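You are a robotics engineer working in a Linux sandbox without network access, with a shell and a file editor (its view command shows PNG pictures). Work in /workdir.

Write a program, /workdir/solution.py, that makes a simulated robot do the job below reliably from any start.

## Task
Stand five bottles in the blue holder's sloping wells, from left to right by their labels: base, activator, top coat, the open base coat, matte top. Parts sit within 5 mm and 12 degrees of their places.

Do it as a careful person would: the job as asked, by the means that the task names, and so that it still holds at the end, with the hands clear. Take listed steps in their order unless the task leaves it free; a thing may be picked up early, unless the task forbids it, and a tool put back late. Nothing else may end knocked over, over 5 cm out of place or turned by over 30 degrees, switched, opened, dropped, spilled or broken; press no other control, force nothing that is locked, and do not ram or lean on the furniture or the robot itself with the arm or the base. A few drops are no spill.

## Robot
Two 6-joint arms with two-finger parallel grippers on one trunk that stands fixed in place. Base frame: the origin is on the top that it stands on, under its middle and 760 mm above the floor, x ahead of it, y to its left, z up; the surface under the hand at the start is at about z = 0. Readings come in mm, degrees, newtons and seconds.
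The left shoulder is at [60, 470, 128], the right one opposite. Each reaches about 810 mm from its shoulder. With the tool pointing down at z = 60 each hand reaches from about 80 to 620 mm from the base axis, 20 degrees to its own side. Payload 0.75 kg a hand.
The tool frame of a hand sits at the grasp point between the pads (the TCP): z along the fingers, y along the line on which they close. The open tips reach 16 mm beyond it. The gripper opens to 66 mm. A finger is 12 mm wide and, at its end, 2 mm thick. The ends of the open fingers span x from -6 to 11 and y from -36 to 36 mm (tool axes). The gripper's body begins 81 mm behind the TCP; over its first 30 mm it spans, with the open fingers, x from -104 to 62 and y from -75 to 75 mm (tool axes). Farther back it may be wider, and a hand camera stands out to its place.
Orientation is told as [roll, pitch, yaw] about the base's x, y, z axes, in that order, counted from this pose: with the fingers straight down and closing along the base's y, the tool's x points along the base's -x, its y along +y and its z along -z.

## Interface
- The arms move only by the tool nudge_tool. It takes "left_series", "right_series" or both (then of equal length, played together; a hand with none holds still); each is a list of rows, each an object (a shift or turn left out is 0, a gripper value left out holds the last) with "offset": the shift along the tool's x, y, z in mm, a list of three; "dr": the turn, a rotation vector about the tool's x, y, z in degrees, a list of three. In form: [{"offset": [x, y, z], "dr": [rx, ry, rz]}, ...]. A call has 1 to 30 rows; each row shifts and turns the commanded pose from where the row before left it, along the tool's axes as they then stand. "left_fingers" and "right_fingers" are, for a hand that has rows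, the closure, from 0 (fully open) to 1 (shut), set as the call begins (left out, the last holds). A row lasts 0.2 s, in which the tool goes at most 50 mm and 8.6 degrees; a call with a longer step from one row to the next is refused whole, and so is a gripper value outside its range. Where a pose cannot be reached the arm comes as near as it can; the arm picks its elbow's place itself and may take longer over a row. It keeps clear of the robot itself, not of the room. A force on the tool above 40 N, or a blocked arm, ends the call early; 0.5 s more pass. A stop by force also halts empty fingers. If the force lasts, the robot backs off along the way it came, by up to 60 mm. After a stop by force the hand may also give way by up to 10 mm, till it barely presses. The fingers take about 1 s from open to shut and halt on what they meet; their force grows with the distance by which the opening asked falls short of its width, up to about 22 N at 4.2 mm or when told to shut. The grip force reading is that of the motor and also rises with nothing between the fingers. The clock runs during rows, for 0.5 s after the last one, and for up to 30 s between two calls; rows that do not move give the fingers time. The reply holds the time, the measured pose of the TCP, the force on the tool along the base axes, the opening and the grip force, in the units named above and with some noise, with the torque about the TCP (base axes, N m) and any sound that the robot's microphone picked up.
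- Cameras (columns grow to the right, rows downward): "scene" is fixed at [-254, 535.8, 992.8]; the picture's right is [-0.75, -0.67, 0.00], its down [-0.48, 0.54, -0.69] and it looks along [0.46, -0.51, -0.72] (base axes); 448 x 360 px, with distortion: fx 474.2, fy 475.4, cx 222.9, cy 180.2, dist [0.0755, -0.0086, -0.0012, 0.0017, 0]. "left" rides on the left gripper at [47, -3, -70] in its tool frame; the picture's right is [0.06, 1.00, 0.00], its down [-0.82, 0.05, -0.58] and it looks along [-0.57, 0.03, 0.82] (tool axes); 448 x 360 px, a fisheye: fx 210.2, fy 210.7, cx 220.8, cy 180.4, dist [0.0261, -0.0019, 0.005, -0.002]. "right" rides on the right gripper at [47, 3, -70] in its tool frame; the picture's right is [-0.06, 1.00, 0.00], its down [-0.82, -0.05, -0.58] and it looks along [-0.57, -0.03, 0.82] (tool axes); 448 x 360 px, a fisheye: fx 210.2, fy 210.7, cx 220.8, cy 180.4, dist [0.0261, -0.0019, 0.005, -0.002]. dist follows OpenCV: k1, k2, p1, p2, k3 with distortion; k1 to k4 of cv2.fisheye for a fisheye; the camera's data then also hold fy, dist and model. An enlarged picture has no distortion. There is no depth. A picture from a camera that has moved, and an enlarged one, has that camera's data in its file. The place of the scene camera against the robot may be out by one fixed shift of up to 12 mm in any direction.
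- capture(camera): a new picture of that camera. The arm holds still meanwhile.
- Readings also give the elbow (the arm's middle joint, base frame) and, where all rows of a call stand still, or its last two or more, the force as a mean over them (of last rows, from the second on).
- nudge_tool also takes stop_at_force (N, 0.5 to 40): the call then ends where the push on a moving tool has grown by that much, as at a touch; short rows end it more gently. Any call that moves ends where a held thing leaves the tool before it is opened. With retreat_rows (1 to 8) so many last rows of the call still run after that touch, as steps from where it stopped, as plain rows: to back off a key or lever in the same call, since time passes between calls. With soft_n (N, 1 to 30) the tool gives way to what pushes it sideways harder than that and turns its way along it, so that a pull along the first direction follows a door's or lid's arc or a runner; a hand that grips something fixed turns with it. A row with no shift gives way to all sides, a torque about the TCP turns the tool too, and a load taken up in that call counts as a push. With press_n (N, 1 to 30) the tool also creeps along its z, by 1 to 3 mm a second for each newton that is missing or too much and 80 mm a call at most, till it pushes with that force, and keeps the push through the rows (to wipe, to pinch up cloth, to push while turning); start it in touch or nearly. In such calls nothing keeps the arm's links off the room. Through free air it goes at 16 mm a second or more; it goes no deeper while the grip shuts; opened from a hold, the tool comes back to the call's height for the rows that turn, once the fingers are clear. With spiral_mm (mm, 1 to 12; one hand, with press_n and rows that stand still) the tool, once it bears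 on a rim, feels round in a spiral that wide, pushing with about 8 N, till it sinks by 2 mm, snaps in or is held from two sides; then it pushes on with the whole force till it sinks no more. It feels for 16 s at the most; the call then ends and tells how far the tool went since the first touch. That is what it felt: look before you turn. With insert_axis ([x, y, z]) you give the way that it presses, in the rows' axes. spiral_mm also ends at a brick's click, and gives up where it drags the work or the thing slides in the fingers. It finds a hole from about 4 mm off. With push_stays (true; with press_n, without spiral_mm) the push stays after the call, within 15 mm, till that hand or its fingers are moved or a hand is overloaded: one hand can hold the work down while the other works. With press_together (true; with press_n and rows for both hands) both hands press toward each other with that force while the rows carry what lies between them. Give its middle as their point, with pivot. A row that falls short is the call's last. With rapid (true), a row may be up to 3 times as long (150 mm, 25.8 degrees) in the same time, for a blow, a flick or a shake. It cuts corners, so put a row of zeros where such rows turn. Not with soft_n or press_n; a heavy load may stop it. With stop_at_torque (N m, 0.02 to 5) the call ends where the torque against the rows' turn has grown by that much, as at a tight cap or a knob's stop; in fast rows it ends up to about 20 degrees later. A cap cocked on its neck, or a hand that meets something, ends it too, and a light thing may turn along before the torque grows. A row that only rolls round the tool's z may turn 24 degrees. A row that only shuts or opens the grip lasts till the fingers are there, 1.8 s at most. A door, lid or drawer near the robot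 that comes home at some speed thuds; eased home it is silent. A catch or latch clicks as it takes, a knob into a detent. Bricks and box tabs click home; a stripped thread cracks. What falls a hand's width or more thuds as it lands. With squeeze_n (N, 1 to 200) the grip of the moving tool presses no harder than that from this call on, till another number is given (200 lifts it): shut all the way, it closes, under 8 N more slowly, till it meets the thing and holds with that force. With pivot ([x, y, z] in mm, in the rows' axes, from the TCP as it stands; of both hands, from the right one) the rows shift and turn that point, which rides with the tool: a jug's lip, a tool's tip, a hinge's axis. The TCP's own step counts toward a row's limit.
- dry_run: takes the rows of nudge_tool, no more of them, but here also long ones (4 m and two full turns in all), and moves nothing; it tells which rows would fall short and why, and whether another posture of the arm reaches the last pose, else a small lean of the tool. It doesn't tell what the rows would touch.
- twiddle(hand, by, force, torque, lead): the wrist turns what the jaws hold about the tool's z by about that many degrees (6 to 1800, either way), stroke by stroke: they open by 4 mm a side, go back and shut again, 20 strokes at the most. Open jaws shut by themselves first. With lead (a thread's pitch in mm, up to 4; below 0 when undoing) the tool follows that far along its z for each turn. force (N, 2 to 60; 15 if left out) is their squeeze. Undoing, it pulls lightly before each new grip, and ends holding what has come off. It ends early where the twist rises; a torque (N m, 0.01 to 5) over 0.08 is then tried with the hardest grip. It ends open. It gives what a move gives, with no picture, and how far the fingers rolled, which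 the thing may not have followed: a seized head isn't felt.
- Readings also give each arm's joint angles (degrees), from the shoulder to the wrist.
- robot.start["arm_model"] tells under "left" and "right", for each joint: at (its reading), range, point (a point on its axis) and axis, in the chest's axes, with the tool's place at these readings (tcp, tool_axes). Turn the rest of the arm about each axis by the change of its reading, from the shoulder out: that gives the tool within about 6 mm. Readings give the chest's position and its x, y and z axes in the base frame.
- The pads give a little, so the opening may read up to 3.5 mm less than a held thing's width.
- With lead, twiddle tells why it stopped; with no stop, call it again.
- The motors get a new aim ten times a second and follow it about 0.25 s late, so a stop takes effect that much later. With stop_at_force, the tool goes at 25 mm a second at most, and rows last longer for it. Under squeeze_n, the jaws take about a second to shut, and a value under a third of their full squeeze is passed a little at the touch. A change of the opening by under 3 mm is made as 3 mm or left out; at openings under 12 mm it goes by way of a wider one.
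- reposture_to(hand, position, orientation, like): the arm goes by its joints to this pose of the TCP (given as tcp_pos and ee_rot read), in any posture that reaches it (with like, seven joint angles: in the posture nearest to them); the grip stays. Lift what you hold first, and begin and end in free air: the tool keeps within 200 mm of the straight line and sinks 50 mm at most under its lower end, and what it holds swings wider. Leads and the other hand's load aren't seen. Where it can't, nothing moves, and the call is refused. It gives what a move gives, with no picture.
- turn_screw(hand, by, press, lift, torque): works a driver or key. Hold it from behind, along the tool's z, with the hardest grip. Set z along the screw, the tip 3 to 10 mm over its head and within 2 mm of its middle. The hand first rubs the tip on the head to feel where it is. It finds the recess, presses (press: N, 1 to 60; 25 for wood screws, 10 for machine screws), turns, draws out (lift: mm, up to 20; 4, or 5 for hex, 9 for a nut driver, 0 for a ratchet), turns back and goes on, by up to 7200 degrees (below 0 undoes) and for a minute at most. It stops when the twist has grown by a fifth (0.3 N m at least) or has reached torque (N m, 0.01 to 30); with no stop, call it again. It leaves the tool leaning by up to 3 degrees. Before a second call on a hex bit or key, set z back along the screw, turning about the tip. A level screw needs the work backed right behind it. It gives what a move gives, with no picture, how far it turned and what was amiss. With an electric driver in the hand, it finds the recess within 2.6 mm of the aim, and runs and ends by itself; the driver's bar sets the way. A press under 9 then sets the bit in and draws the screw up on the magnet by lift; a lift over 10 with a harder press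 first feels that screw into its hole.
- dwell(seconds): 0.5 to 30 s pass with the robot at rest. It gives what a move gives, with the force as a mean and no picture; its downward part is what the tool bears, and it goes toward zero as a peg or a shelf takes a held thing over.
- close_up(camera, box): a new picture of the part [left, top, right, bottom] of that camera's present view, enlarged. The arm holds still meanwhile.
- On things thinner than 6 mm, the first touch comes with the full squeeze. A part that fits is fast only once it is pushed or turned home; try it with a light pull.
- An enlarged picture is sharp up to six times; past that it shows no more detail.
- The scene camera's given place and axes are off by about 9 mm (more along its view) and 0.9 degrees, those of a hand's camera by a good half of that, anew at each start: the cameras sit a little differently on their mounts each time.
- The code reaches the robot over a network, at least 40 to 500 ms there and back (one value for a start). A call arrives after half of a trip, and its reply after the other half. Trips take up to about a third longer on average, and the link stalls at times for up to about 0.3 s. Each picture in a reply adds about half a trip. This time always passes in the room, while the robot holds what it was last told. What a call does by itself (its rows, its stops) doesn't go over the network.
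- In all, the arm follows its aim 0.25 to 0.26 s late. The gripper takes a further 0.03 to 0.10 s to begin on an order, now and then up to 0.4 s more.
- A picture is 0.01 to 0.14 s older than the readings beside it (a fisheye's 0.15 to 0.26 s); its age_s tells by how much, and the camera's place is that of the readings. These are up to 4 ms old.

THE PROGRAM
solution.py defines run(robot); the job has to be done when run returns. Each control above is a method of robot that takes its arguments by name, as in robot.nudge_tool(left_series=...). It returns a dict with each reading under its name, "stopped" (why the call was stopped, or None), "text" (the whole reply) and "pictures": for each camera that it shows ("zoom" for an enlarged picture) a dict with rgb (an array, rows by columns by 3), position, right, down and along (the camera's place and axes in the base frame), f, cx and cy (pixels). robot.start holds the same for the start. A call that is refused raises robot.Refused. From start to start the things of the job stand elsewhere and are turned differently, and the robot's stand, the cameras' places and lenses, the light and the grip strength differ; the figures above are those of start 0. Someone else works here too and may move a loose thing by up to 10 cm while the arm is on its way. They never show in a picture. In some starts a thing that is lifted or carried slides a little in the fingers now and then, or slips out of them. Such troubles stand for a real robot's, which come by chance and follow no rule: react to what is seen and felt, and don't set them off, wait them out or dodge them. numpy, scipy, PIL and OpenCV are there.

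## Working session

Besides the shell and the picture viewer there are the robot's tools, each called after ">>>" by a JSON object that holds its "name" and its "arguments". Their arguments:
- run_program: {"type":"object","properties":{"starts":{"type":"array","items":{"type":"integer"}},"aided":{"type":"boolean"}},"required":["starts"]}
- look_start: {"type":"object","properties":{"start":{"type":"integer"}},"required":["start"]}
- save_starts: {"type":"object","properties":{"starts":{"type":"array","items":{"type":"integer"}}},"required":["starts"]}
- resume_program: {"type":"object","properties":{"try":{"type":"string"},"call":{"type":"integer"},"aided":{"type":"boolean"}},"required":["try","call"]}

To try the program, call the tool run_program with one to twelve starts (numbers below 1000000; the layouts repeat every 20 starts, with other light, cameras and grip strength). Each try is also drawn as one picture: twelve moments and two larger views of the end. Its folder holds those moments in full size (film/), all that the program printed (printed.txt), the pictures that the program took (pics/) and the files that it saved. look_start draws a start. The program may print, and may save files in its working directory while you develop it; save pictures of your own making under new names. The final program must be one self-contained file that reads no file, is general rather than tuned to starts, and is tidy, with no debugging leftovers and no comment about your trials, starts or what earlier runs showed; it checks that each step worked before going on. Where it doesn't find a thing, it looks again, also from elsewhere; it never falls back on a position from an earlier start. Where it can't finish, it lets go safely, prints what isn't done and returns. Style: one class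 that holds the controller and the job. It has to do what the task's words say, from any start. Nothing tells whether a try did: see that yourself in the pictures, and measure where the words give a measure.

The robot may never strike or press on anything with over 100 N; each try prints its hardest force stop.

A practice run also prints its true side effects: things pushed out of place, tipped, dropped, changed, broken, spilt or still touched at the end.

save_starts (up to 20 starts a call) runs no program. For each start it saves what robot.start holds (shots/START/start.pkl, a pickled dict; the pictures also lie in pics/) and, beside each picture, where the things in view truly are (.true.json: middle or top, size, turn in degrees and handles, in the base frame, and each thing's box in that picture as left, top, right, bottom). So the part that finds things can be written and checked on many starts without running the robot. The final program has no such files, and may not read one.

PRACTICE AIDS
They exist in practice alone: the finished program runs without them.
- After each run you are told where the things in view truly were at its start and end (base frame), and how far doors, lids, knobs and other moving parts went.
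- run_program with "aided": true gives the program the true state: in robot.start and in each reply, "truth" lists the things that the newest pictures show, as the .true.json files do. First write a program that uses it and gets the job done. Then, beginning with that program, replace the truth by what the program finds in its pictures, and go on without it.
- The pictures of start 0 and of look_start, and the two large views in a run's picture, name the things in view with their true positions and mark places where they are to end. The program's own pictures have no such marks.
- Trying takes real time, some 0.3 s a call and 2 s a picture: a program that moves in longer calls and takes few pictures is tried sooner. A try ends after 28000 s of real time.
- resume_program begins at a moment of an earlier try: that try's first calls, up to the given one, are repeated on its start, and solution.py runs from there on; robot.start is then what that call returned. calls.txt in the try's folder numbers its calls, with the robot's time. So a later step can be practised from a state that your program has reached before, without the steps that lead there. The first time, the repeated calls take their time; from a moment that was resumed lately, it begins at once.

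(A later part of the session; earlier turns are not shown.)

```bash
cd /workdir; wc -l main.py; sed -n 1,420p main.py
```

```text
1256 main.py
"""Stands five nail-polish bottles in the sloping wells of the blue holder, ordered by their labels.

The hand cameras find the holder and the bottles, read the labels, and guide every grasp and every
insertion by the outlines that they see. Lengths are in mm, angles in degrees, poses are 4 x 4.
"""
from types import SimpleNamespace as Record

import cv2
import numpy as np
from numpy.linalg import inv, norm
from PIL import Image, ImageDraw, ImageFont
from scipy.spatial.transform import Rotation

X, Y, Z = np.eye(3)
TOOL_DOWN = np.diag([-1.0, 1.0, -1.0])
JOINTS = [0, 1, 3, 4, 5, 6]
EASY_POSTURE = np.array([50.0, 0, 90, 0, 90, 0])

# The holder: five hexagonal cells in a zigzag. Its frame lies in the middle of its top, with
# y toward the leftmost well and x the way that the wells lean.
CELL, HOLDER_TOP, RIM = 27.5, 30.0, (17.85, 18.77)
WELLS = np.array([[(-1) ** (k + 1) * CELL * 3 ** 0.5 / 4, (2 - k) * 1.5 * CELL, 0.0] for k in range(5)])
WELL_SLOPE, WELL_DEPTH = 25.0, 20.5
# Steps into a well: the foot's height over the rim, its distance from the lower wall, and how far
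# it may be off before the next step.
DESCENT = [(33, 9, 15), (20, 4, 5), (8, 2, 3.5), (1, 1.5, 2.2), (-9, 0.5, 9), (-16, 0, 9)]

# The bottles. A bottle's frame lies in its foot, with z along it and its label facing -x.
# waist: the cap's least radius, its height and its flare; grip: the height at which it is taken;
# width: the openings that show a hold; spare: how far it may slide and still be held well.
BODY = 14.3
PALE = Record(name="pale", top=76.3, band=31.15, waist=(7.36, 58.5, 1.17), grip=53.0, width=(11, 21), spare=16)
DARK = Record(name="dark", top=75.0, band=31.6, waist=(7.36, 54.6, 1.7), grip=53.0, width=(11, 21), spare=16)
OPEN = Record(name="open", top=52.5, band=31.6, waist=None, grip=49.0, width=(7, 16), spare=5)
SHAPES = PALE, DARK, OPEN

# The labels from left to right: the bottle's shape, the printed word's width and height, and
# the angle from the word's field to the label's middle.
LABELS = {
    "base": Record(shape=PALE, size=(8.4, 2.65), aside=19),
    "activator": Record(shape=PALE, size=(18.8, 3.05), aside=19),
    "top coat": Record(shape=PALE, size=(16.7, 2.85), aside=19),
    "base coat": Record(shape=OPEN, size=(18.9, 2.85), aside=12),
    "matte top": Record(shape=DARK, size=(18.9, 2.85), aside=12),
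}
PRINT_SCALE = 6  # pixels to the mm in an unrolled label

# Places from which the left hand looks over the table, and the right one in mirror image:
# TCP, azimuth and pitch.
STATIONS = [((175, 130, 175), 0, 20), ((300, 130, 200), -10, 25), ((220, 290, 210), 5, 15),
            ((190, 230, 210), -60, 15), ((350, 270, 200), -75, 15), ((250, 0, 200), -20, 20)]
OVER_CLUTTER, OVER_BOTTLES = 60.0, 108.0  # heights that safely clear the table's low things, and bottles

# Outline of a fingertip as its camera sees it: pairs of points (x, y from the pad, z) in tool axes.
FINGER_EDGES = np.array([[[4.9, 0.0, 16.2], [-4.9, -0.1, 15.9]],
                         [[-4.9, -0.1, 15.9], [-15.4, 3.0, -14.1]],
                         [[11.2, 15.4, -14.1], [5.0, 1.9, 15.9]]])
# The camera and the gripper's body: middle and half size of their boxes in tool axes.
HAND_BOXES = np.array([[[45, 0, -72], [18, 20, 17]], [[-21, 0, -111], [83, 75, 30]]], float)
HAND_CORNERS = np.vstack([middle + half * CORNERS for middle, half in HAND_BOXES])

# Colour weights whose value rises across each kind of edge, going outward.
TO_BRIGHT, FROM_ORANGE, TO_BLUE = np.array([[1 / 3, 1 / 3, 1 / 3], [-0.7, 0, 0.7], [0, 0.5, 1.2]])


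def unit(v):
    return v / norm(v, axis=-1, keepdims=True)


def turn(vector):
    """Rotation matrix of a rotation vector."""
    return Rotation.from_rotvec(vector, degrees=True).as_matrix()


def turn_of(matrix):
    """Rotation vector of a rotation matrix."""
    return Rotation.from_matrix(matrix).as_rotvec(degrees=True)


def swing(a, b):
    """The smallest rotation that takes direction a to direction b."""
    return Rotation.align_vectors([b], [a])[0].as_matrix()


def angle(a, b):
    return np.degrees(np.arccos(np.clip(unit(a) @ unit(b), -1, 1)))


def azimuth_of(v):
    return np.degrees(np.arctan2(v[1], v[0]))


def heading(azimuth):
    """Level unit vectors toward the azimuths."""
    a = np.radians(azimuth)
    return np.stack([np.cos(a), np.sin(a), 0 * a], -1)


def wrapped(degrees):
    return (degrees + 180) % 360 - 180


def frame(p=(0, 0, 0), rot=np.eye(3)):
    pose = np.eye(4)
    pose[:3, :3], pose[:3, 3] = rot, p
    return pose


def shifted(pose, by):
    return frame(pose[:3, 3] + by, pose[:3, :3])


def apply(pose, points):
    return np.asarray(points, float) @ pose[:3, :3].T + pose[:3, 3]


def twist(a, b):
    """Shift and turn from pose a to pose b, in base axes."""
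    return np.r_[b[:3, 3] - a[:3, 3], turn_of(b[:3, :3] @ a[:3, :3].T)]


def twisted(pose, by):
    return frame(pose[:3, 3] + by[:3], turn(by[3:]) @ pose[:3, :3])


def distance(a, b):
    return norm(a[:3, 3] - b[:3, 3])


def around(centre, radius):
    return centre + radius * np.r_[np.eye(3), -np.eye(3)]


def pointing(azimuth, pitch):
    """Tool axes: pointing down, then raised by pitch toward azimuth, with the pads upright."""
    return turn(azimuth * Z) @ turn(-pitch * Y) @ TOOL_DOWN


def project(view, points):
    """Pixels of points (..., 3); those behind the camera fall outside the picture."""
    x, y, z = np.moveaxis((points - view.pose[:3, 3]) @ view.pose[:3, :3], -1, 0)
    if view.dist is None:
        scale = 1 / np.maximum(z, 1e-3)
    else:
        r = np.maximum(np.hypot(x, y), 1e-9)
        theta = np.minimum(np.arctan2(r, z), 1.5)
        scale = theta * np.polyval([*view.dist[::-1], 1], theta ** 2) / r
    return np.stack([view.cx + view.fx * x * scale, view.cy + view.fy * y * scale], -1)


def sample(image, uv, outside=np.nan):
    """Image values at pixels uv (rows, columns, 2)."""
    if not uv.size:
        return np.zeros(uv.shape[:2] + image.shape[2:])
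    uv = np.clip(np.nan_to_num(uv, nan=-9), -9, 9999).astype(np.float32)
    return cv2.remap(image, uv[..., 0], uv[..., 1], cv2.INTER_LINEAR, borderValue=(outside,) * 4)


def blur(image, sigma):
    return cv2.GaussianBlur(image, (0, 0), sigma)


class BottleRacker:
    """Controls both arms and does the job. A step that does not work out raises RuntimeError."""

    def __init__(self, robot):
        self.robot = robot
        self.arms = [self.make_arm(name) for name in ("left", "right")]
        self.words = {label: self.print_word(label) for label in LABELS}
        self.holder, self.holder_found = np.eye(4), False
        self.bottles = []
        self.mishap = False  # whether a step has failed, so that a bottle may have fallen over
        self.grasps = []  # label, arm and azimuth of every grasp that was tried
        self.take_readings(robot.start)
        for arm in self.arms:
            arm.command = arm.read.copy()
            arm.given_mount = inv(arm.read) @ self.given_pose(robot.start["pictures"][arm.name])
            arm.mount = arm.given_mount.copy()

    # ------------------------------------------------------------------ kinematics

    def make_arm(self, name):
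        start, side = self.robot.start, 1 if name == "left" else -1
        model = start["arm_model"][name]
        chest = frame(start["chest position"], np.array(start["chest axes"]).T)
        tool_axes = Rotation.from_matrix(np.array(model["tool_axes"]).T).as_matrix()
        return Record(
            name=name, side=side, park=frame([240, 370 * side, 210], TOOL_DOWN),
            at=np.array(model["at"])[JOINTS], limits=np.array(model["range"])[JOINTS],
            pivots=apply(chest, np.array(model["point"])[JOINTS]),
            axes=unit(np.array(model["axis"])[JOINTS] @ chest[:3, :3].T),
            tool=chest @ frame(model["tcp"], tool_axes),
            lens=self.make_view(start["pictures"][name], np.eye(4)),
            # The bottle that the hand carries, and that bottle's pose in tool axes.
            load=None, hold=None,
            # Tilt of the real tool against its reading, in axes that turn with the first joint.
            lean=np.zeros(3),
            # What has to be added to the hand's place to agree with the other hand.
            shift=np.zeros(3),
            # How far each joint's command must lead to move it up or down against friction.
            lead_up=np.array([0.17, 0.3, 0.55, 0.08, 0.05, 0.2]),
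            lead_down=np.array([-0.17, -1.2, -0.35, -0.08, -0.4, -0.2]))

    @staticmethod
    def forward(arm, q):
        """Tool poses (n, 4, 4) and Jacobians (n, 6, 6; per degree) for joint angles (n, 6)."""
        rot, shift = np.tile(np.eye(3), (len(q), 1, 1)), np.zeros((len(q), 3))
        axes, pivots = [], []
        for axis, pivot, by in zip(arm.axes, arm.pivots, (q - arm.at).T):
            axes.append(rot @ axis)
            pivots.append(rot @ pivot + shift)
            rot = rot @ turn(by[:, None] * axis)
            shift = pivots[-1] - rot @ pivot
        poses = np.tile(np.eye(4), (len(q), 1, 1))
        poses[:, :3, :3], poses[:, :3, 3] = rot @ arm.tool[:3, :3], rot @ arm.tool[:3, 3] + shift
        axes = np.stack(axes, 1)
        linear = np.cross(axes, poses[:, None, :3, 3] - np.stack(pivots, 1)) * np.pi / 180
        return poses, np.concatenate([linear, axes], 2).transpose(0, 2, 1)

    @staticmethod
    def joint_step(jacobians, twists, damping):
        weight = np.array([1, 1, 1, 3.5, 3.5, 3.5])
        j = jacobians * weight[:, None]
        jt = np.swapaxes(j, -1, -2)
        return np.linalg.solve(jt @ j + damping ** 2 * np.eye(6), jt @ (twists * weight)[..., None])[..., 0]

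    def inverse(self, arm, poses, seed=EASY_POSTURE):
        """Joint angles for tool poses, and how far each pose is missed."""
        poses = np.array(poses)
        q = np.zeros((len(poses), 6)) + seed
        for _ in range(40):
            now, jacobians = self.forward(arm, q)
            error = np.c_[poses[:, :3, 3] - now[:, :3, 3],
                          turn_of(poses[:, :3, :3] @ now[:, :3, :3].transpose(0, 2, 1))]
            miss = norm(error * [1, 1, 1, 3.5, 3.5, 3.5], axis=1)
            if miss.max() < 0.02:
                break
            step = self.joint_step(jacobians, error, 0.15)
            step *= np.minimum(1, 15 / (abs(step).max(1, keepdims=True) + 1e-9))
            q = np.clip(q + step, *arm.limits.T)
        return q, miss

    def strain(self, arm, poses):
        """0 for an easy pose; 1 and more near a joint's end, a stretched elbow or a straight wrist."""
        q, miss = self.inverse(arm, [self.as_read(arm, pose) for pose in poses])
        room = np.minimum(q - arm.limits[:, 0], arm.limits[:, 1] - q).min(1)
        return np.max([(50 - q[:, 2]) / 26, (q[:, 2] - 140) / 18, (45 - q[:, 4]) / 25,
                       (abs(q[:, 3]) - 60) / 30, (20 - room) / 14, miss], 0)

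    @staticmethod
    def lean_at(arm, pose):
        return turn(turn(azimuth_of(pose[:3, 3] - arm.pivots[0]) * Z) @ arm.lean)

    def as_read(self, arm, real):
        return frame(real[:3, 3] - arm.shift, self.lean_at(arm, real).T @ real[:3, :3])

    def pose_of(self, arm):
        return frame(arm.read[:3, 3] + arm.shift, self.lean_at(arm, arm.read) @ arm.read[:3, :3])

    # ------------------------------------------------------------------ room for the hand

    @staticmethod
    def balls(bottles, but=None):
        """Middles and radii of balls that fill the bottles."""
        rows = [[*apply(bottle.pose, h * Z), radius] for bottle in bottles if bottle is not but
                for h, radius in ((12, 15), (26, 14.5), (45, 9), (57, 9), (68, 10))
                if h < (bottle.shape or DARK).top]
        rows = np.array(rows or [[0, 0, -999, 0]])
        return rows[:, :3], rows[:, 3]

    def clearance(self, pose, opening, but=None):
        """Room between the hand and the bottles, but for the one that it handles."""
        middles, radii = self.balls(self.bottles, but)
        points = apply(inv(pose), middles)
        x, y, back = points[:, 0], points[:, 1], 16 - points[:, 2]
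        fingers = np.max([-back, (abs(y) - opening / 2 - 2 - 0.45 * back) / 1.1,
                          (x - 5 - 0.2 * back) / 1.02, (-x - 5 - 0.35 * back) / 1.06], 0)
        boxes = norm(np.maximum(abs(points - HAND_BOXES[:, :1]) - HAND_BOXES[:, 1:], 0), axis=2).min(0)
        return (np.minimum(fingers, boxes) - radii).min()

    def load_clearance(self, arm, pose):
        middles, radii = self.balls(self.bottles, arm.load)
        own = apply(pose @ arm.hold, np.outer([-5, 10, 25, 45], Z))
        return (norm(own[:, None] - middles, axis=2) - radii - BODY).min()

    @staticmethod
    def lowest(arm, pose):
        """Height of the lowest point of the hand and its load."""
        heights = [*apply(pose, HAND_CORNERS)[:, 2], apply(pose, 18 * Z)[2]]
        if arm.load:
            bottle = pose @ arm.hold
            heights.append(bottle[2, 3] - BODY * norm(bottle[:2, 2]))
        return min(heights)

    def cost(self, arm, stages, opening, but):
        """How awkward each option is; an option is a list of poses. Infinite where it cannot be done."""
        poses = [pose for stage in stages for pose in stage]
        strain = self.strain(arm, poses)
        room = np.array([self.clearance(pose, opening, but) for pose in poses])
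        height = np.array([apply(pose, HAND_CORNERS)[:, 2].min() for pose in poses])
        cost = (1.5 * strain ** 2 + (np.maximum(15 - room, 0) / 9) ** 2
                + np.maximum(OVER_CLUTTER - 10 - height, 0) / 15)
        cost[(strain > 0.9) | (room < 1) | (height < 15)] = np.inf
        return cost.reshape(len(stages), -1).max(1)

    # ------------------------------------------------------------------ motion

    def take_readings(self, reply):
        for arm in self.arms:
            rot = Rotation.from_euler("xyz", reply[f"{arm.name}_ee_rot"], degrees=True).as_matrix()
            arm.gap = reply[f"{arm.name}_finger_gap"]
            arm.q = np.array(reply[f"{arm.name}_joint angles"])[JOINTS]
            self.note_pose(arm, frame(reply[f"{arm.name}_tcp_pos"], rot @ TOOL_DOWN))

    def note_pose(self, arm, read):
        arm.read = read
        arm.q = self.inverse(arm, [read], arm.q)[0][0]
        if arm.load:
            arm.load.pose = self.pose_of(arm) @ arm.hold

    def lead_of(self, arm):
        """How far the joints' commands now lie from the joints."""
        return self.joint_step(self.forward(arm, arm.q[None])[1][0], twist(arm.read, arm.command), 0.1)

    @staticmethod
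    def rows_through(poses):
        steps = [inv(a) @ b for a, b in zip(poses, poses[1:])]
        return [{"offset": step[:3, 3].tolist(), "dr": turn_of(step[:3, :3]).tolist()} for step in steps]

    def send(self, arm, commands, opening=None):
        """Plays commanded tool poses as rows."""
        poses = [arm.command]
        for command in commands:
            last, size = poses[-1], twist(poses[-1], command)
            count = int(max(norm(size[:3]) / 48, norm(size[3:]) / 8.3)) + 1
            poses += [twisted(last, size * (k + 1) / count) for k in range(count)]
        for first in range(0, len(poses) - 1, 30):
            part = poses[first:first + 31]
            arguments = {f"{arm.name}_series": self.rows_through(part)}
            if opening is not None:
                arguments[f"{arm.name}_fingers"] = float(np.clip(1 - opening / 66, 0, 1))
            reply = self.robot.nudge_tool(**arguments)
            self.take_readings(reply)
            arm.command = part[-1]
            off = twist(arm.read, arm.command)
            if reply["stopped"] or norm(off[:3]) > 35 or norm(off[3:]) > 6:
                arm.command = arm.read.copy()
                raise RuntimeError(f"the {arm.name} arm was stopped: {reply['stopped'] or 'it fell short'}")

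    def follow(self, arm, path, opening=None):
        """Moves the real tool through the poses, leading each joint by what its friction takes."""
        path = [self.as_read(arm, pose) for pose in path]
        angles, miss = self.inverse(arm, path)
        if miss.max() > 3:
            raise RuntimeError(f"the {arm.name} arm cannot reach along its way")
        start, q, lead, way = arm.q, arm.q, self.lead_of(arm), np.zeros(6)
        commands = []
        for pose, goal, jacobian in zip(path, angles, self.forward(arm, angles)[1]):
            step = goal - q
            moves = abs(step) > [0.03, 0.06, 0.1, 0.1, 0.1, 0.15]
            lead = np.where(moves, np.where(step > 0, np.maximum(arm.lead_up, lead),
                                            np.minimum(arm.lead_down, lead)), lead)
            q, way = np.where(moves, goal, q), np.where(moves, np.sign(step), way)
            commands.append(twisted(pose, jacobian @ (lead + q - goal)))
            lead = np.clip(lead, arm.lead_down, arm.lead_up)
        self.send(arm, commands + commands[-1:], opening)
        self.learn_friction(arm, way * (abs(arm.q - start) > 0.15))

    def learn_friction(self, arm, way):
        """Takes over the leads that a move ended with; way is the joints' last direction, or 0."""
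        lead = self.lead_of(arm)
        arm.lead_up += 0.7 * (lead - arm.lead_up) * ((way > 0) | (lead > arm.lead_up))
        arm.lead_down += 0.7 * (lead - arm.lead_down) * ((way < 0) | (lead < arm.lead_down))
        band, widest = arm.lead_up - arm.lead_down, np.array([0.8, 2.6, 1.8, 0.6, 1.2, 0.9])
        excess = band - np.clip(band, 0.15 * widest, widest)
        upward = np.where(way == 0, 2 * lead > arm.lead_up + arm.lead_down, way > 0)
        arm.lead_down += excess * upward
        arm.lead_up -= excess * ~upward

    @staticmethod
    def line(arm, a, b, speed):
        """Poses, one a row, of a gentle straight move that turns the way that the wrist allows."""
        easy = -EASY_POSTURE[0] * arm.side
        yaw = np.diff([wrapped(azimuth_of(pose[:3, 1]) - 90 - easy) for pose in (a, b)])[0]
        rest = twist(a, frame(b[:3, 3], turn(-yaw * Z) @ b[:3, :3]))
        seconds = max(norm(rest[:3]), 4 * np.hypot(yaw, norm(rest[3:]))) / speed
        shares = (1 - np.cos(np.linspace(0, np.pi, int(seconds * 7.5) + 2)[1:])) / 2
        return [twisted(twisted(a, share * rest), np.r_[0, 0, 0, share * yaw * Z]) for share in shares]

    def glide(self, arm, goal, speed):
        self.follow(arm, self.line(arm, self.pose_of(arm), goal, speed))

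    def set_fingers(self, arm, opening):
        """Opens or shuts the fingers while the arm rests without pressing."""
        self.follow(arm, [self.pose_of(arm)] * 6, opening)

    def raised(self, arm, pose, height):
        """The pose lifted till hand and load clear the height, and drawn in where the arm is too short."""
        rise = max(height - self.lowest(arm, pose), 0)
        inward = heading(azimuth_of(arm.pivots[0] - pose[:3, 3]))
        options = [shifted(pose, rise * (Z + slant * inward)) for slant in (0, 0.3, 0.6, 1)]
        return options[np.maximum(self.strain(arm, options), 0.95).argmin()]

    def route(self, arm, goal):
        """The way up, across and down to the goal; a load goes low where no bottle is in its way."""
        start, speed = self.pose_of(arm), 110 if arm.load else 190
        for height in (OVER_CLUTTER, OVER_BOTTLES)[not arm.load:]:
            a, b = self.raised(arm, start, height), self.raised(arm, goal, height)
            across = self.line(arm, a, b, speed)
            if not arm.load or min(min(self.load_clearance(arm, pose), self.clearance(pose, arm.gap, arm.load))
                                   for pose in across) > 22:
                break
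        return self.line(arm, start, a, 0.7 * speed) + across + self.line(arm, b, goal, 0.7 * speed)

    def travel(self, arm, goal, then=(), opening=66):
        """Goes to the goal with the other arm parked. False, with no move, if the arm could not get
        there and on through the poses that are to follow."""
        for other in self.arms:
            if other is not arm and distance(self.pose_of(other), other.park) > 30:
```

```bash
cd /workdir; sed -n 420,860p main.py
```

```text
            if other is not arm and distance(self.pose_of(other), other.park) > 30:
                self.park(other)
        path = self.route(arm, goal)
        checked = path[::-(len(path) // 20 + 1)][::-1] + list(then)
        strain = self.strain(arm, [self.pose_of(arm)] + checked)
        if strain.max() > max(1.15, strain[0] + 0.1):
            return False
        rows = self.rows_through([arm.command] + [self.as_read(arm, pose) for pose in checked])
        if "would fall short" in self.robot.dry_run(**{f"{arm.name}_series": rows})["text"]:
            return False
        self.follow(arm, path, None if arm.load else opening)
        return True

    def park(self, arm):
        self.follow(arm, self.route(arm, arm.park), None if arm.load else 66)

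    def visit(self, arm, station):
        place, azimuth, pitch = station
        goal = frame(np.multiply(place, [1, arm.side, 1]), pointing(azimuth * arm.side, pitch))
        return self.travel(arm, goal)

    def go_and_see(self, arms, point, azimuths, back):
        """Points a hand at the point from one of the azimuths, the first if it can; gives its arm, or None."""
        options = []
        for arm in arms:
            choices = [(azimuth, pitch) for azimuth in azimuths for pitch in (40, 30)]
            poses = [frame(point, pointing(*choice)) @ frame(-back * Z) for choice in choices]
            poses = [shifted(pose, max(OVER_BOTTLES - self.lowest(arm, pose), 0) * Z) for pose in poses]
            for (azimuth, pitch), pose, strain in zip(choices, poses, self.strain(arm, poses)):
                if strain < 0.9:
                    options.append((strain + abs(azimuth - azimuths[0]) / 40 + (40 - pitch) / 40
                                    + distance(pose, arm.read) / 900, arm, pose))
        for _, arm, pose in sorted(options, key=lambda option: option[0])[:6]:
            if self.travel(arm, pose):
                return arm
        return None

    # ------------------------------------------------------------------ pictures

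    @staticmethod
    def given_pose(picture):
        axes = np.c_[picture["right"], picture["down"], picture["along"]]
        return frame(picture["position"], Rotation.from_matrix(axes).as_matrix())

    @staticmethod
    def make_view(picture, pose):
        return Record(pose=pose, fx=picture["f"], fy=picture.get("fy", picture["f"]), cx=picture["cx"],
                      cy=picture["cy"], dist=picture["dist"] if picture.get("model") == "fisheye" else None,
                      rgb=blur(picture["rgb"].astype(np.float32), 0.7))

    def look(self, arm, points=None):
        """A picture of the hand's camera: the whole view, or enlarged to hold the points."""
        if points is None:
            picture = self.robot.capture(camera=arm.name)["pictures"][arm.name]
        else:
            arm.lens.pose = self.pose_of(arm) @ arm.mount
            size = np.array(arm.lens.rgb.shape[1::-1])
            uv = np.clip(project(arm.lens, np.array(points)), 0, size)
            low, high = np.minimum(uv.min(0), size - 30), np.maximum(uv.max(0), 30)
            box = [float(v) for v in (*np.minimum(low, high - 30), *np.maximum(high, low + 30))]
            picture = self.robot.close_up(camera=arm.name, box=box)["pictures"]["zoom"]
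        self.note_pose(arm, self.given_pose(picture) @ inv(arm.given_mount))
        view = self.make_view(picture, self.pose_of(arm) @ arm.mount)
        view.arm = arm
        return view

    @staticmethod
    def box_of(pose, shape, margin):
        return np.vstack([around(apply(pose, h * Z), radius + margin)
                          for h, radius in ((8, BODY), (shape.top - 6, 9))])

    @staticmethod
    def cover(view, bottles=(), fingers=True):
        """Mask of the picture's parts that the fingers and these bottles hide."""
        mask, solids = np.zeros(view.rgb.shape[:2], np.uint8), []
        if fingers:
            edges = FINGER_EDGES + [0, view.arm.gap / 2, 0]
            tips, back = edges[[1, 2], [0, 1]], edges[[1, 2], [1, 0]]
            finger = np.vstack([edges[0]] + [tips + share * (back - tips) for share in (0, 1, 2, 2.6)])
            solids += [apply(view.pose @ inv(view.arm.mount), finger * [1, side, 1]) for side in (1, -1)]
        ring = heading(np.arange(0, 360, 20))
        for bottle in bottles:
            solids += [apply(bottle.pose, np.r_[radius * ring + low * Z, radius * ring + high * Z])
                       for radius, low, high in ((BODY, 0, 38), (9.5, 38, (bottle.shape or DARK).top))]
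        for solid in solids:
            solid = solid[(solid - view.pose[:3, 3]) @ view.pose[:3, 2] > 5]
            if len(solid) > 2:
                corners = np.clip(project(view, solid), -9999, 9999).astype(np.int32)
                cv2.fillConvexPoly(mask, cv2.convexHull(corners), 1)
        return cv2.dilate(mask, np.ones((9, 9))).astype(np.float32)

    # ------------------------------------------------------------------ spotting things in a whole view

    def tones(self, view, bottles):
        """How black and how blue each pixel is (0 to 1) against the cloth; NaN where it is hidden."""
        hidden = self.cover(view, bottles) > 0
        rows, columns = np.indices(hidden.shape)
        hidden |= np.hypot(columns - view.cx, rows - view.cy) > 1.08 * view.fx
        rgb = (view.rgb + 4) / np.median(view.rgb[~hidden], 0)
        blue = np.clip((rgb[..., 2] / rgb[..., :2].mean(2) - 1.35) / 0.35, 0, 1) * (rgb[..., 0] < 0.45)
        black = np.clip((0.6 - rgb.max(2)) / 0.22, 0, 1) * (1 - blur(blue, 1.0))
        return [np.where(hidden, np.nan, tone).astype(np.float32) for tone in (black, blue)]

    @staticmethod
    def places_showing(view, tone, height, pitch):
        """Points of the work area, at this height, where the picture has the tone."""
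        grid = np.stack(np.meshgrid(np.arange(90, 560, pitch), np.arange(-400, 400, pitch), [height]), -1)
        return grid[sample(tone, project(view, grid[:, :, 0])) > 0.4, 0]

    def spot_holder(self, view):
        """Rough pose of the holder, where its cells cover the most blue; None if it does not show."""
        blue = self.tones(view, [view.arm.load] * bool(view.arm.load))[1]
        places = self.places_showing(view, blur(np.nan_to_num(blue), 8) * 2, HOLDER_TOP, 4)
        taken = [bottle.number for bottle in self.bottles if bottle.seated]
        points = np.array([well + out * (CELL - 5) for number, well in enumerate(WELLS)
                           for out in heading(np.arange(30, 390, 60)) if out[0] < -0.1 or number not in taken])
        points = np.r_[points, points - 0.8 * HOLDER_TOP * Z]
        best, guess = 0.55, None
        for yaw in range(-75, 76, 5) if len(places) else ():
            seen = sample(blue, project(view, places[:, None] + points @ turn(yaw * Z).T))
            score = np.nan_to_num(seen, nan=0.4).mean(1)
            if score.max() > best:
                best, guess = score.max(), frame(places[score.argmax()], turn(yaw * Z))
        return guess

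    @staticmethod
    def likeness(view, black, feet, axis):
        """How well (up to 1) each shape, at each foot, explains the picture's black; one row a shape."""
        toward = view.pose[:3, 3] - feet
        toward = unit(toward - np.outer(toward @ axis, axis))[:, None]
        across = np.cross(axis, toward)

        def blackness(angles, radius, heights):
            a, h = (grid.reshape(-1, 1) for grid in np.meshgrid(np.radians(angles), heights))
            points = feet[:, None] + radius * (np.cos(a) * toward + np.sin(a) * across) + h * axis
            return np.nan_to_num(sample(black, project(view, points)), nan=0.5).mean(1)

        front = [-55, -28, 0, 28, 55]
        body = blackness(front, 13, [6, 12, 18, 25])
        body -= 0.6 * blackness([-90, 90], 20, [4, 14, 24, 32]) + 0.4 * blackness(front, 20, [-5])
        shoulder = blackness([-75, -40, 0, 40, 75], 12, [35.5])
        cap = blackness([-90, 0, 90], 4, [56, 63, 70])
        cap_alone = cap - blackness([-90, 90], 15, [60, 70])
        return 0.6 * body + 0.2 * np.array([1 - shoulder + cap_alone, shoulder + cap_alone, shoulder + 1 - cap])

    def spot_bottles(self, view, axes, near=None):
        """Rough poses and shapes of what may be bottles with one of these axes, the likeliest first."""
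        black = self.tones(view, [bottle for bottle in self.bottles if bottle.seated])[0]
        middles = self.places_showing(view, blur(np.nan_to_num(black), 2) * 2, BODY, 3)
        if near is not None:
            middles = middles[norm(middles[:, :2] - near[:2], axis=1) < 65]
        if not len(middles):
            return []
        scores = np.array([self.likeness(view, black, middles - BODY * axis, axis) for axis in axes])
        spots = []
        while scores.max() > 0.55 and len(spots) < 14:
            axis, shape, place = np.unravel_index(scores.argmax(), scores.shape)
            pose = frame(middles[place] - BODY * axes[axis], swing(Z, axes[axis]))
            spots.append(Record(pose=pose, shape=SHAPES[shape], score=scores.max()))
            hidden = sample(self.cover(view, spots[-1:], fingers=False), project(view, middles[None]))[0] > 0
            scores[..., hidden | (norm(middles - middles[place], axis=1) < 2 * BODY)] = 0
        return spots

    # ------------------------------------------------------------------ outlines and their fit

    @staticmethod
    def edge(points, along, outward, colours):
        """Rows of an outline: point, direction of the edge, outward direction, colour weights."""
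        return np.hstack(np.broadcast_arrays(points, along, outward, colours))

    def unhidden(self, rows, pose, eye):
        """The rows of a thing at this pose that no seated bottle hides from the eye (in the thing's frame)."""
        middles, radii = self.balls([bottle for bottle in self.bottles if bottle.seated])
        to_ball, to_eye = apply(inv(pose), middles) - rows[:, None, :3], unit(eye - rows[:, None, :3])
        hidden = ((to_ball * to_eye).sum(2) > 0) & (norm(np.cross(to_ball, to_eye), axis=2) < radii + 2.5)
        return rows[~hidden.any(1)]

    def finger_outline(self, gap):
        rows = []
        for side in (1, -1):
            for a, b in (FINGER_EDGES + [0, gap / 2, 0]) * [1, side, 1]:
                inside = np.array([0, side * (gap / 2 + 4), 0])
                outward = np.cross(b - a, a - HAND_BOXES[0, 0])
                rows.append(self.edge(a + np.linspace(0.12, 0.88, 14)[:, None] * (b - a), unit(b - a),
                                      unit(outward) * np.sign(outward @ (a - inside)), TO_BRIGHT))
        return np.vstack(rows)

    def holder_outline(self, eye):
        """The wells' rims and the edges of the top that face away from the eye, where no bottle hides them."""
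        radial = heading(np.arange(0, 360, 10))
        along = np.cross(Z, radial)
        rows = [self.edge(well + radial * [*RIM, 0], along, radial, TO_BLUE) for well in WELLS]
        for well in WELLS:
            for outward, direction in zip(radial[::6], along[::6]):
                middle = well + outward * (CELL * 3 ** 0.5 / 2 + 0.1)
                shared = norm(WELLS - (2 * middle - well), axis=1).min() < 1
                if not shared and unit(eye - middle) @ outward < -0.15:
                    rows.append(self.edge(middle + np.linspace(-11, 11, 8)[:, None] * direction,
                                          direction, outward, TO_BRIGHT))
        return self.unhidden(np.vstack(rows), self.holder, eye)

    def bottle_outline(self, shape, eye):
        """Silhouette and rings of a bottle, in its own frame, as they show from the eye."""
        facing = azimuth_of(eye)

        def flanks(h, r, slope):
            half = np.degrees(np.arccos(np.clip((r + slope * (eye[2] - h)) / norm(eye[:2]), -1, 1)))
            return [self.edge(out * r[:, None] + h[:, None] * Z, out * slope[:, None] + Z, out, TO_BRIGHT)
                    for out in (heading(facing + half), heading(facing - half))]

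        def ring(h, r, way, colours=TO_BRIGHT):
            """The near half of a ring, its edge rising up (1) or down (-1); way 0: the far half."""
            out = heading(facing + 180 * (way == 0) + np.linspace(-62, 62, 22))
            return self.edge(out * r + h * Z, np.cross(Z, out), way * Z if way else out, colours)

        h = np.linspace(4, 28, 18)
        rows = flanks(h, BODY + 0 * h, 0 * h) + [ring(shape.band, BODY, 1, FROM_ORANGE)]
        if shape.waist:
            (narrowest, level, flare), h = shape.waist, np.linspace(48, 68, 12)
            rows += flanks(h, narrowest + flare * ((h - level) / 15) ** 2, 2 * flare * (h - level) / 225)
        if shape is PALE:
            rows += [ring(2.45, BODY, -1), ring(39.7, 8.1, -1), ring(shape.top, 8.9, int(eye[2] < shape.top))]
        else:
            a = np.radians(np.linspace(5, 45, 7))
            rows += flanks(31 + 4.36 * np.sin(a), BODY - 3 + 3 * np.cos(a), -0.69 * np.tan(a))
            rows.append(ring(69.6, 9.15, 1) if shape is DARK else ring(39.6, 6.3, 1))
        return np.vstack(rows)

    @staticmethod
    def in_picture(view, pose, rows, mask):
        """The outline's visible rows, their pixels and their outward normals in the picture."""
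        uv, ahead, out = (project(view, apply(pose, rows[:, :3] + 0.05 * by))
                          for by in (0, rows[:, 3:6], rows[:, 6:9]))
        normals = unit((ahead - uv)[:, ::-1] * [1, -1] + 1e-12)
        normals *= np.sign(((out - uv) * normals).sum(1))[:, None]
        shown = sample(mask, uv[None], 1.0)[0] < 0.01
        return rows[shown], uv[shown], normals[shown]

    @staticmethod
    def find_edges(view, uv, normals, colours, half):
        """Offset along each normal (pixels) and strength of the clearest edge of the right kind."""
        s = np.arange(-half - 1.5, half + 1.6, 0.5)
        lines = uv[:, None] + s[:, None] * normals[:, None]
        sideways = normals[:, None, ::-1] * [1.5, -1.5]
        profile = sum(sample(view.rgb, lines + k * sideways) for k in (-1, 0, 1)) / 3
        profile = (profile * colours[:, None]).sum(2)
        rise, s = np.nan_to_num(profile[:, 4:] - profile[:, :-4]), s[2:-2]
        peaks = (rise[:, 1:-1] >= rise[:, :-2]) & (rise[:, 1:-1] > rise[:, 2:])
        best = (rise[:, 1:-1] * peaks / (1 + (s[1:-1] / half) ** 2)).argmax(1)
        index = np.arange(len(uv))
        before, peak, after = (rise[index, best + k] for k in range(3))
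        fine = np.clip((before - after) / np.minimum(before - 2 * peak + after, -1e-6), -1, 1) / 4
        return s[best + 1] + fine, np.maximum(peak, 0) * peaks[index, best]

    def search(self, view, guess, outline, reach, mask):
        """Shifts of the guess, by up to reach, to where the picture best shows the outline's edges:
        one at the guess's own distance, and one at each of the three likeliest others."""
        eye = view.pose[:3, 3]
        rows = outline(apply(inv(guess), eye))
        rows, _, normals = self.in_picture(view, guess, rows[::1 + len(rows) // 150], 0 * mask)
        if not reach or len(rows) < 15:
            return [guess]
        points = apply(guess, rows[:, :3])
        pixels = view.fx / ((points - eye) @ view.pose[:3, 2])
        pitch = max(reach / 22, 2 / np.median(pixels))
        image = np.log(blur(view.rgb, 0.6 * pitch * np.median(pixels)) + 25)
        image[mask > 0] = np.nan
        across, depths = (size * np.arange(-(reach // size), reach // size + 1) for size in (pitch, 4 + pitch))
        found, step = [], 1.5 * pitch * pixels[:, None] * normals
        for depth in depths:
            shifts = np.stack(np.meshgrid(across, across, [depth]), -1).reshape(-1, 1, 3)
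            shifts = shifts @ swing(Z, points.mean(0) - eye).T
            uv = project(view, points + shifts)
            rise = ((sample(image, uv + step) - sample(image, uv - step)) * rows[:, 9:]).sum(2)
            score = np.clip(np.nan_to_num(rise), -0.2, 0.4).sum(1)
            found.append((score.max() if depth else np.inf, shifted(guess, shifts[score.argmax(), 0])))
        return [pose for _, pose in sorted(found, key=lambda entry: -entry[0])[:4]]

    def fit(self, view, guesses, outline, spread, reach, mask):
        """Pose of a thing from its edges, and the share of its outline that is borne out.

        outline(eye) gives the rows of edges; spread is the doubt of a guess in place and turn;
        reach is how far from the guesses to search for the thing first.
        """
        return max((self.refine(view, start, outline, spread, mask) for guess in guesses
                    for start in self.search(view, guess, outline, reach, mask)), key=lambda fit: fit[1])

    def refine(self, view, guess, outline, spread, mask):
        """Draws the outline onto the edges next to it; gives the pose and the share that is borne out."""
        pose, eye = guess, view.pose[:3, 3]
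        firmness = np.diag(np.repeat(1 / np.array(spread, float), 3) ** 2)
        for half in (10, 8, 6, 4, 3, 2.5, 2.5):
            rows, uv, normals = self.in_picture(view, pose, outline(apply(inv(pose), eye)), mask)
            if len(rows) < 20:
                return guess, 0.0
            offsets, strength = self.find_edges(view, uv, normals, rows[:, 9:], half)
            points = apply(pose, rows[:, :3])
            moves = [np.broadcast_to(axis, points.shape) for axis in np.eye(3)]
            moves += [np.cross(axis, points - pose[:3, 3]) * np.pi / 180 for axis in np.eye(3)]
            jacobian = np.stack([((project(view, points + 0.01 * move) - uv) * normals).sum(1) * 100
                                 for move in moves], 1)
            step, scale = np.zeros(6), half / 5
            for soften in (3, 2, 1, 1, 1):
                misfit = (offsets - jacobian @ step) / (scale * soften)
                weighted = jacobian.T * np.minimum(strength / 15, 1) / (1 + misfit ** 2) / (2 * scale) ** 2
                step = np.linalg.solve(weighted @ jacobian + firmness,
                                       weighted @ offsets - firmness @ twist(guess, pose))
            pose = twisted(pose, step)
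        depth = (points.mean(0) - eye) @ view.pose[:3, 2]
        return pose, np.mean((abs(offsets - jacobian @ step) < max(1, 0.3 * view.fx / depth)) & (strength > 3))

    def fit_bottle(self, view, shape, guesses, spread, search):
        """The best fit from several guesses; a foot that is down in a well is left out."""
        def fit_from(guess):
            def outline(eye):
                rows = self.bottle_outline(shape, eye)
                points = apply(inv(self.holder) @ guess, rows[:, :3])
                return rows[(points[:, 2] > 1) | (norm(points[:, None, :2] - WELLS[:, :2], axis=2).min(1) > 30)]
            pose, share = self.fit(view, [guess], outline, spread, search, mask)
            return frame(pose[:3, 3], swing(guess[:3, 2], pose[:3, 2]) @ guess[:3, :3]), share

        mask = self.cover(view)
        return max(map(fit_from, guesses), key=lambda fit: fit[1])

    def level(self, view, pose):
        """Corrects the arm's lean by a thing that stands upright; gives the thing's corrected pose."""
        arm = view.arm
        if angle(pose[:3, 2], Z) > 9:
            return pose
        seen = inv(view.pose) @ pose
        arm.lean = arm.lean + turn(-azimuth_of(arm.read[:3, 3] - arm.pivots[0]) * Z) @ turn_of(swing(pose[:3, 2], Z))
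        self.note_pose(arm, arm.read)
        view.pose = self.pose_of(arm) @ arm.mount
        return view.pose @ seen

    def calibrate_camera(self, arm):
        """Finds where the camera really sits against the fingertips."""
        self.park(arm)
        for station in STATIONS:
            view = self.look(arm, apply(self.pose_of(arm), [[0, y, z] for y in (-58, 58) for z in (45, -20)]))
            view.pose = arm.given_mount
            outline, mask = self.finger_outline(arm.gap), self.cover(view, fingers=False)
            fingers, share = self.fit(view, [np.eye(4)], lambda eye: outline, (6, 0.15), 20, mask)
            if share > 0.7:
                arm.mount = inv(fingers) @ arm.given_mount
                return
            self.visit(arm, station)
        raise RuntimeError(f"the {arm.name} camera does not make out its fingertips")

    # ------------------------------------------------------------------ the holder

    def well_pose(self, number, height=-WELL_DEPTH, back=0.0):
        """Pose of a bottle whose foot is this far above the rim and this far off the lower wall."""
        return self.holder @ frame(WELLS[number], turn(WELL_SLOPE * Y)) @ frame([-back, 0, height])

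    def measure_holder(self, view, guess, search):
        """Measures the holder near the guess; whether it showed. With a small search it keeps its tilt."""
        mask = self.cover(view, [view.arm.load] * bool(view.arm.load))
        yaws = 4 * np.arange(-(search // 10), search // 10 + 1)
        guesses = [guess @ frame(rot=turn(yaw * Z)) for yaw in yaws]
        pose, share = self.fit(view, guesses, self.holder_outline, (6, 1.5) if search > 2 else (2, 0.15), search, mask)
        if share < (0.5 if distance(pose, guess) < 6 else 0.72) or angle(pose[:3, 2], Z) > 9:
            return False
        self.holder = self.level(view, pose)
        for bottle in self.bottles:
            if bottle.seated:
                bottle.pose = self.well_pose(bottle.number)
        return True

    def sight_holder(self, arm):
        """Measures the whole holder from where the hand is."""
        guess = self.spot_holder(self.look(arm))
        return guess is not None and self.measure_holder(
            self.look(arm, np.vstack([around(well, 45) for well in apply(guess, WELLS)])), guess, 15)

    def face_holder(self, arm):
        """Measures the holder from in front of the place where it was last seen."""
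        azimuths = azimuth_of(self.holder[:3, 0]) - arm.side * np.array([0, 15, 30, 45])
        return bool(self.go_and_see([arm], self.holder[:3, 3], azimuths, 130)) and self.sight_holder(arm)

    def find_holder(self):
        """Looks for the holder from one station after another."""
        for station in STATIONS[1:]:
            for arm in self.arms:
                if self.visit(arm, station) and self.sight_holder(arm):
                    self.holder_found = True
                    return
        raise RuntimeError("the holder was not found")

    def align_arms(self):
        """Lets both hands measure the holder, so that they agree about places from then on."""
        places = [self.holder[:3, 3] for arm in self.arms if self.face_holder(arm)]
        if len(places) == 2 and norm(places[0] - places[1]) < 30:
            for arm, place in zip(self.arms, places):
                arm.shift = arm.shift + np.mean(places, 0) - place
            self.holder = frame(np.mean(places, 0), self.holder[:3, :3])

    # ------------------------------------------------------------------ labels

    @staticmethod
    def strokes(image, sigma):
        return blur(image, sigma * PRINT_SCALE) - blur(image, 0.6 * PRINT_SCALE)

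    def print_word(self, label):
        """The label's word as it is printed, at the left of a field that is the same for all."""
        font, field = ImageFont.load_default(100), np.array([23.0, 5.2])
        left, _, right, _ = font.getbbox(label, anchor="ls", stroke_width=2)
        scale = np.array([right - left, 74]) / LABELS[label].size
        image = Image.new("L", tuple((field * scale).astype(int)))
        ImageDraw.Draw(image).text((2 * scale[0] - left, 3.8 * scale[1]), label, 255, font, "ls", stroke_width=2)
        size = tuple((field * PRINT_SCALE).astype(int))
        return self.strokes(cv2.resize(np.float32(image), size, interpolation=cv2.INTER_AREA), 0.35)

    @staticmethod
    def unrolled(view, pose, radius, arcs, heights):
        """The picture on a cylinder round the bottle, at these arcs (mm) from the side that faces the eye."""
        ring = heading(azimuth_of(apply(inv(pose), view.pose[:3, 3])) + np.degrees(arcs / BODY)) * radius
        return sample(view.rgb, project(view, apply(pose, ring + np.multiply.outer(heights, Z)[:, None])), 0)

    def read_label(self, view, bottle):
        """The label whose word shows, or None; turns the bottle's frame to the label."""
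        arcs, heights = np.arange(-20, 20, 1 / PRINT_SCALE), np.arange(28.6, 19.4, -1 / PRINT_SCALE)
        strip = self.strokes(self.unrolled(view, bottle.pose, BODY, arcs, heights)[..., 1].copy(), 0.25)
        matches = {label: cv2.matchTemplate(strip, word, cv2.TM_CCOEFF_NORMED).max(0)
                   for label, word in self.words.items()}
        label, second = sorted(matches, key=lambda label: -matches[label].max())[:2]
        if matches[label].max() < max(0.7, matches[second].max() + 0.08) or LABELS[label].shape is not bottle.shape:
            return None
        middle = np.degrees(arcs[matches[label].argmax() + self.words[label].shape[1] // 2] / BODY)
        facing = azimuth_of(apply(inv(bottle.pose), view.pose[:3, 3])) + middle + LABELS[label].aside
        bottle.pose = bottle.pose @ frame(rot=turn((facing - 180) * Z))
        return label

    def has_colours(self, view, pose, shape):
        """Whether band, shoulder and cap have the colours of this shape."""
        def colour(radius, heights, arc=9):
            patch = self.unrolled(view, pose, radius, np.linspace(-arc, arc, 15), np.array(heights, float))
            return np.median(patch.reshape(-1, 3), 0) + 4

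        band, shoulder = colour(BODY, shape.band - np.array([0.6, 1.0, 1.4])), colour(12.3, [34.5, 35.5, 36.5])
        cap = colour(8, [52, 56, 60, 64], 12)
```

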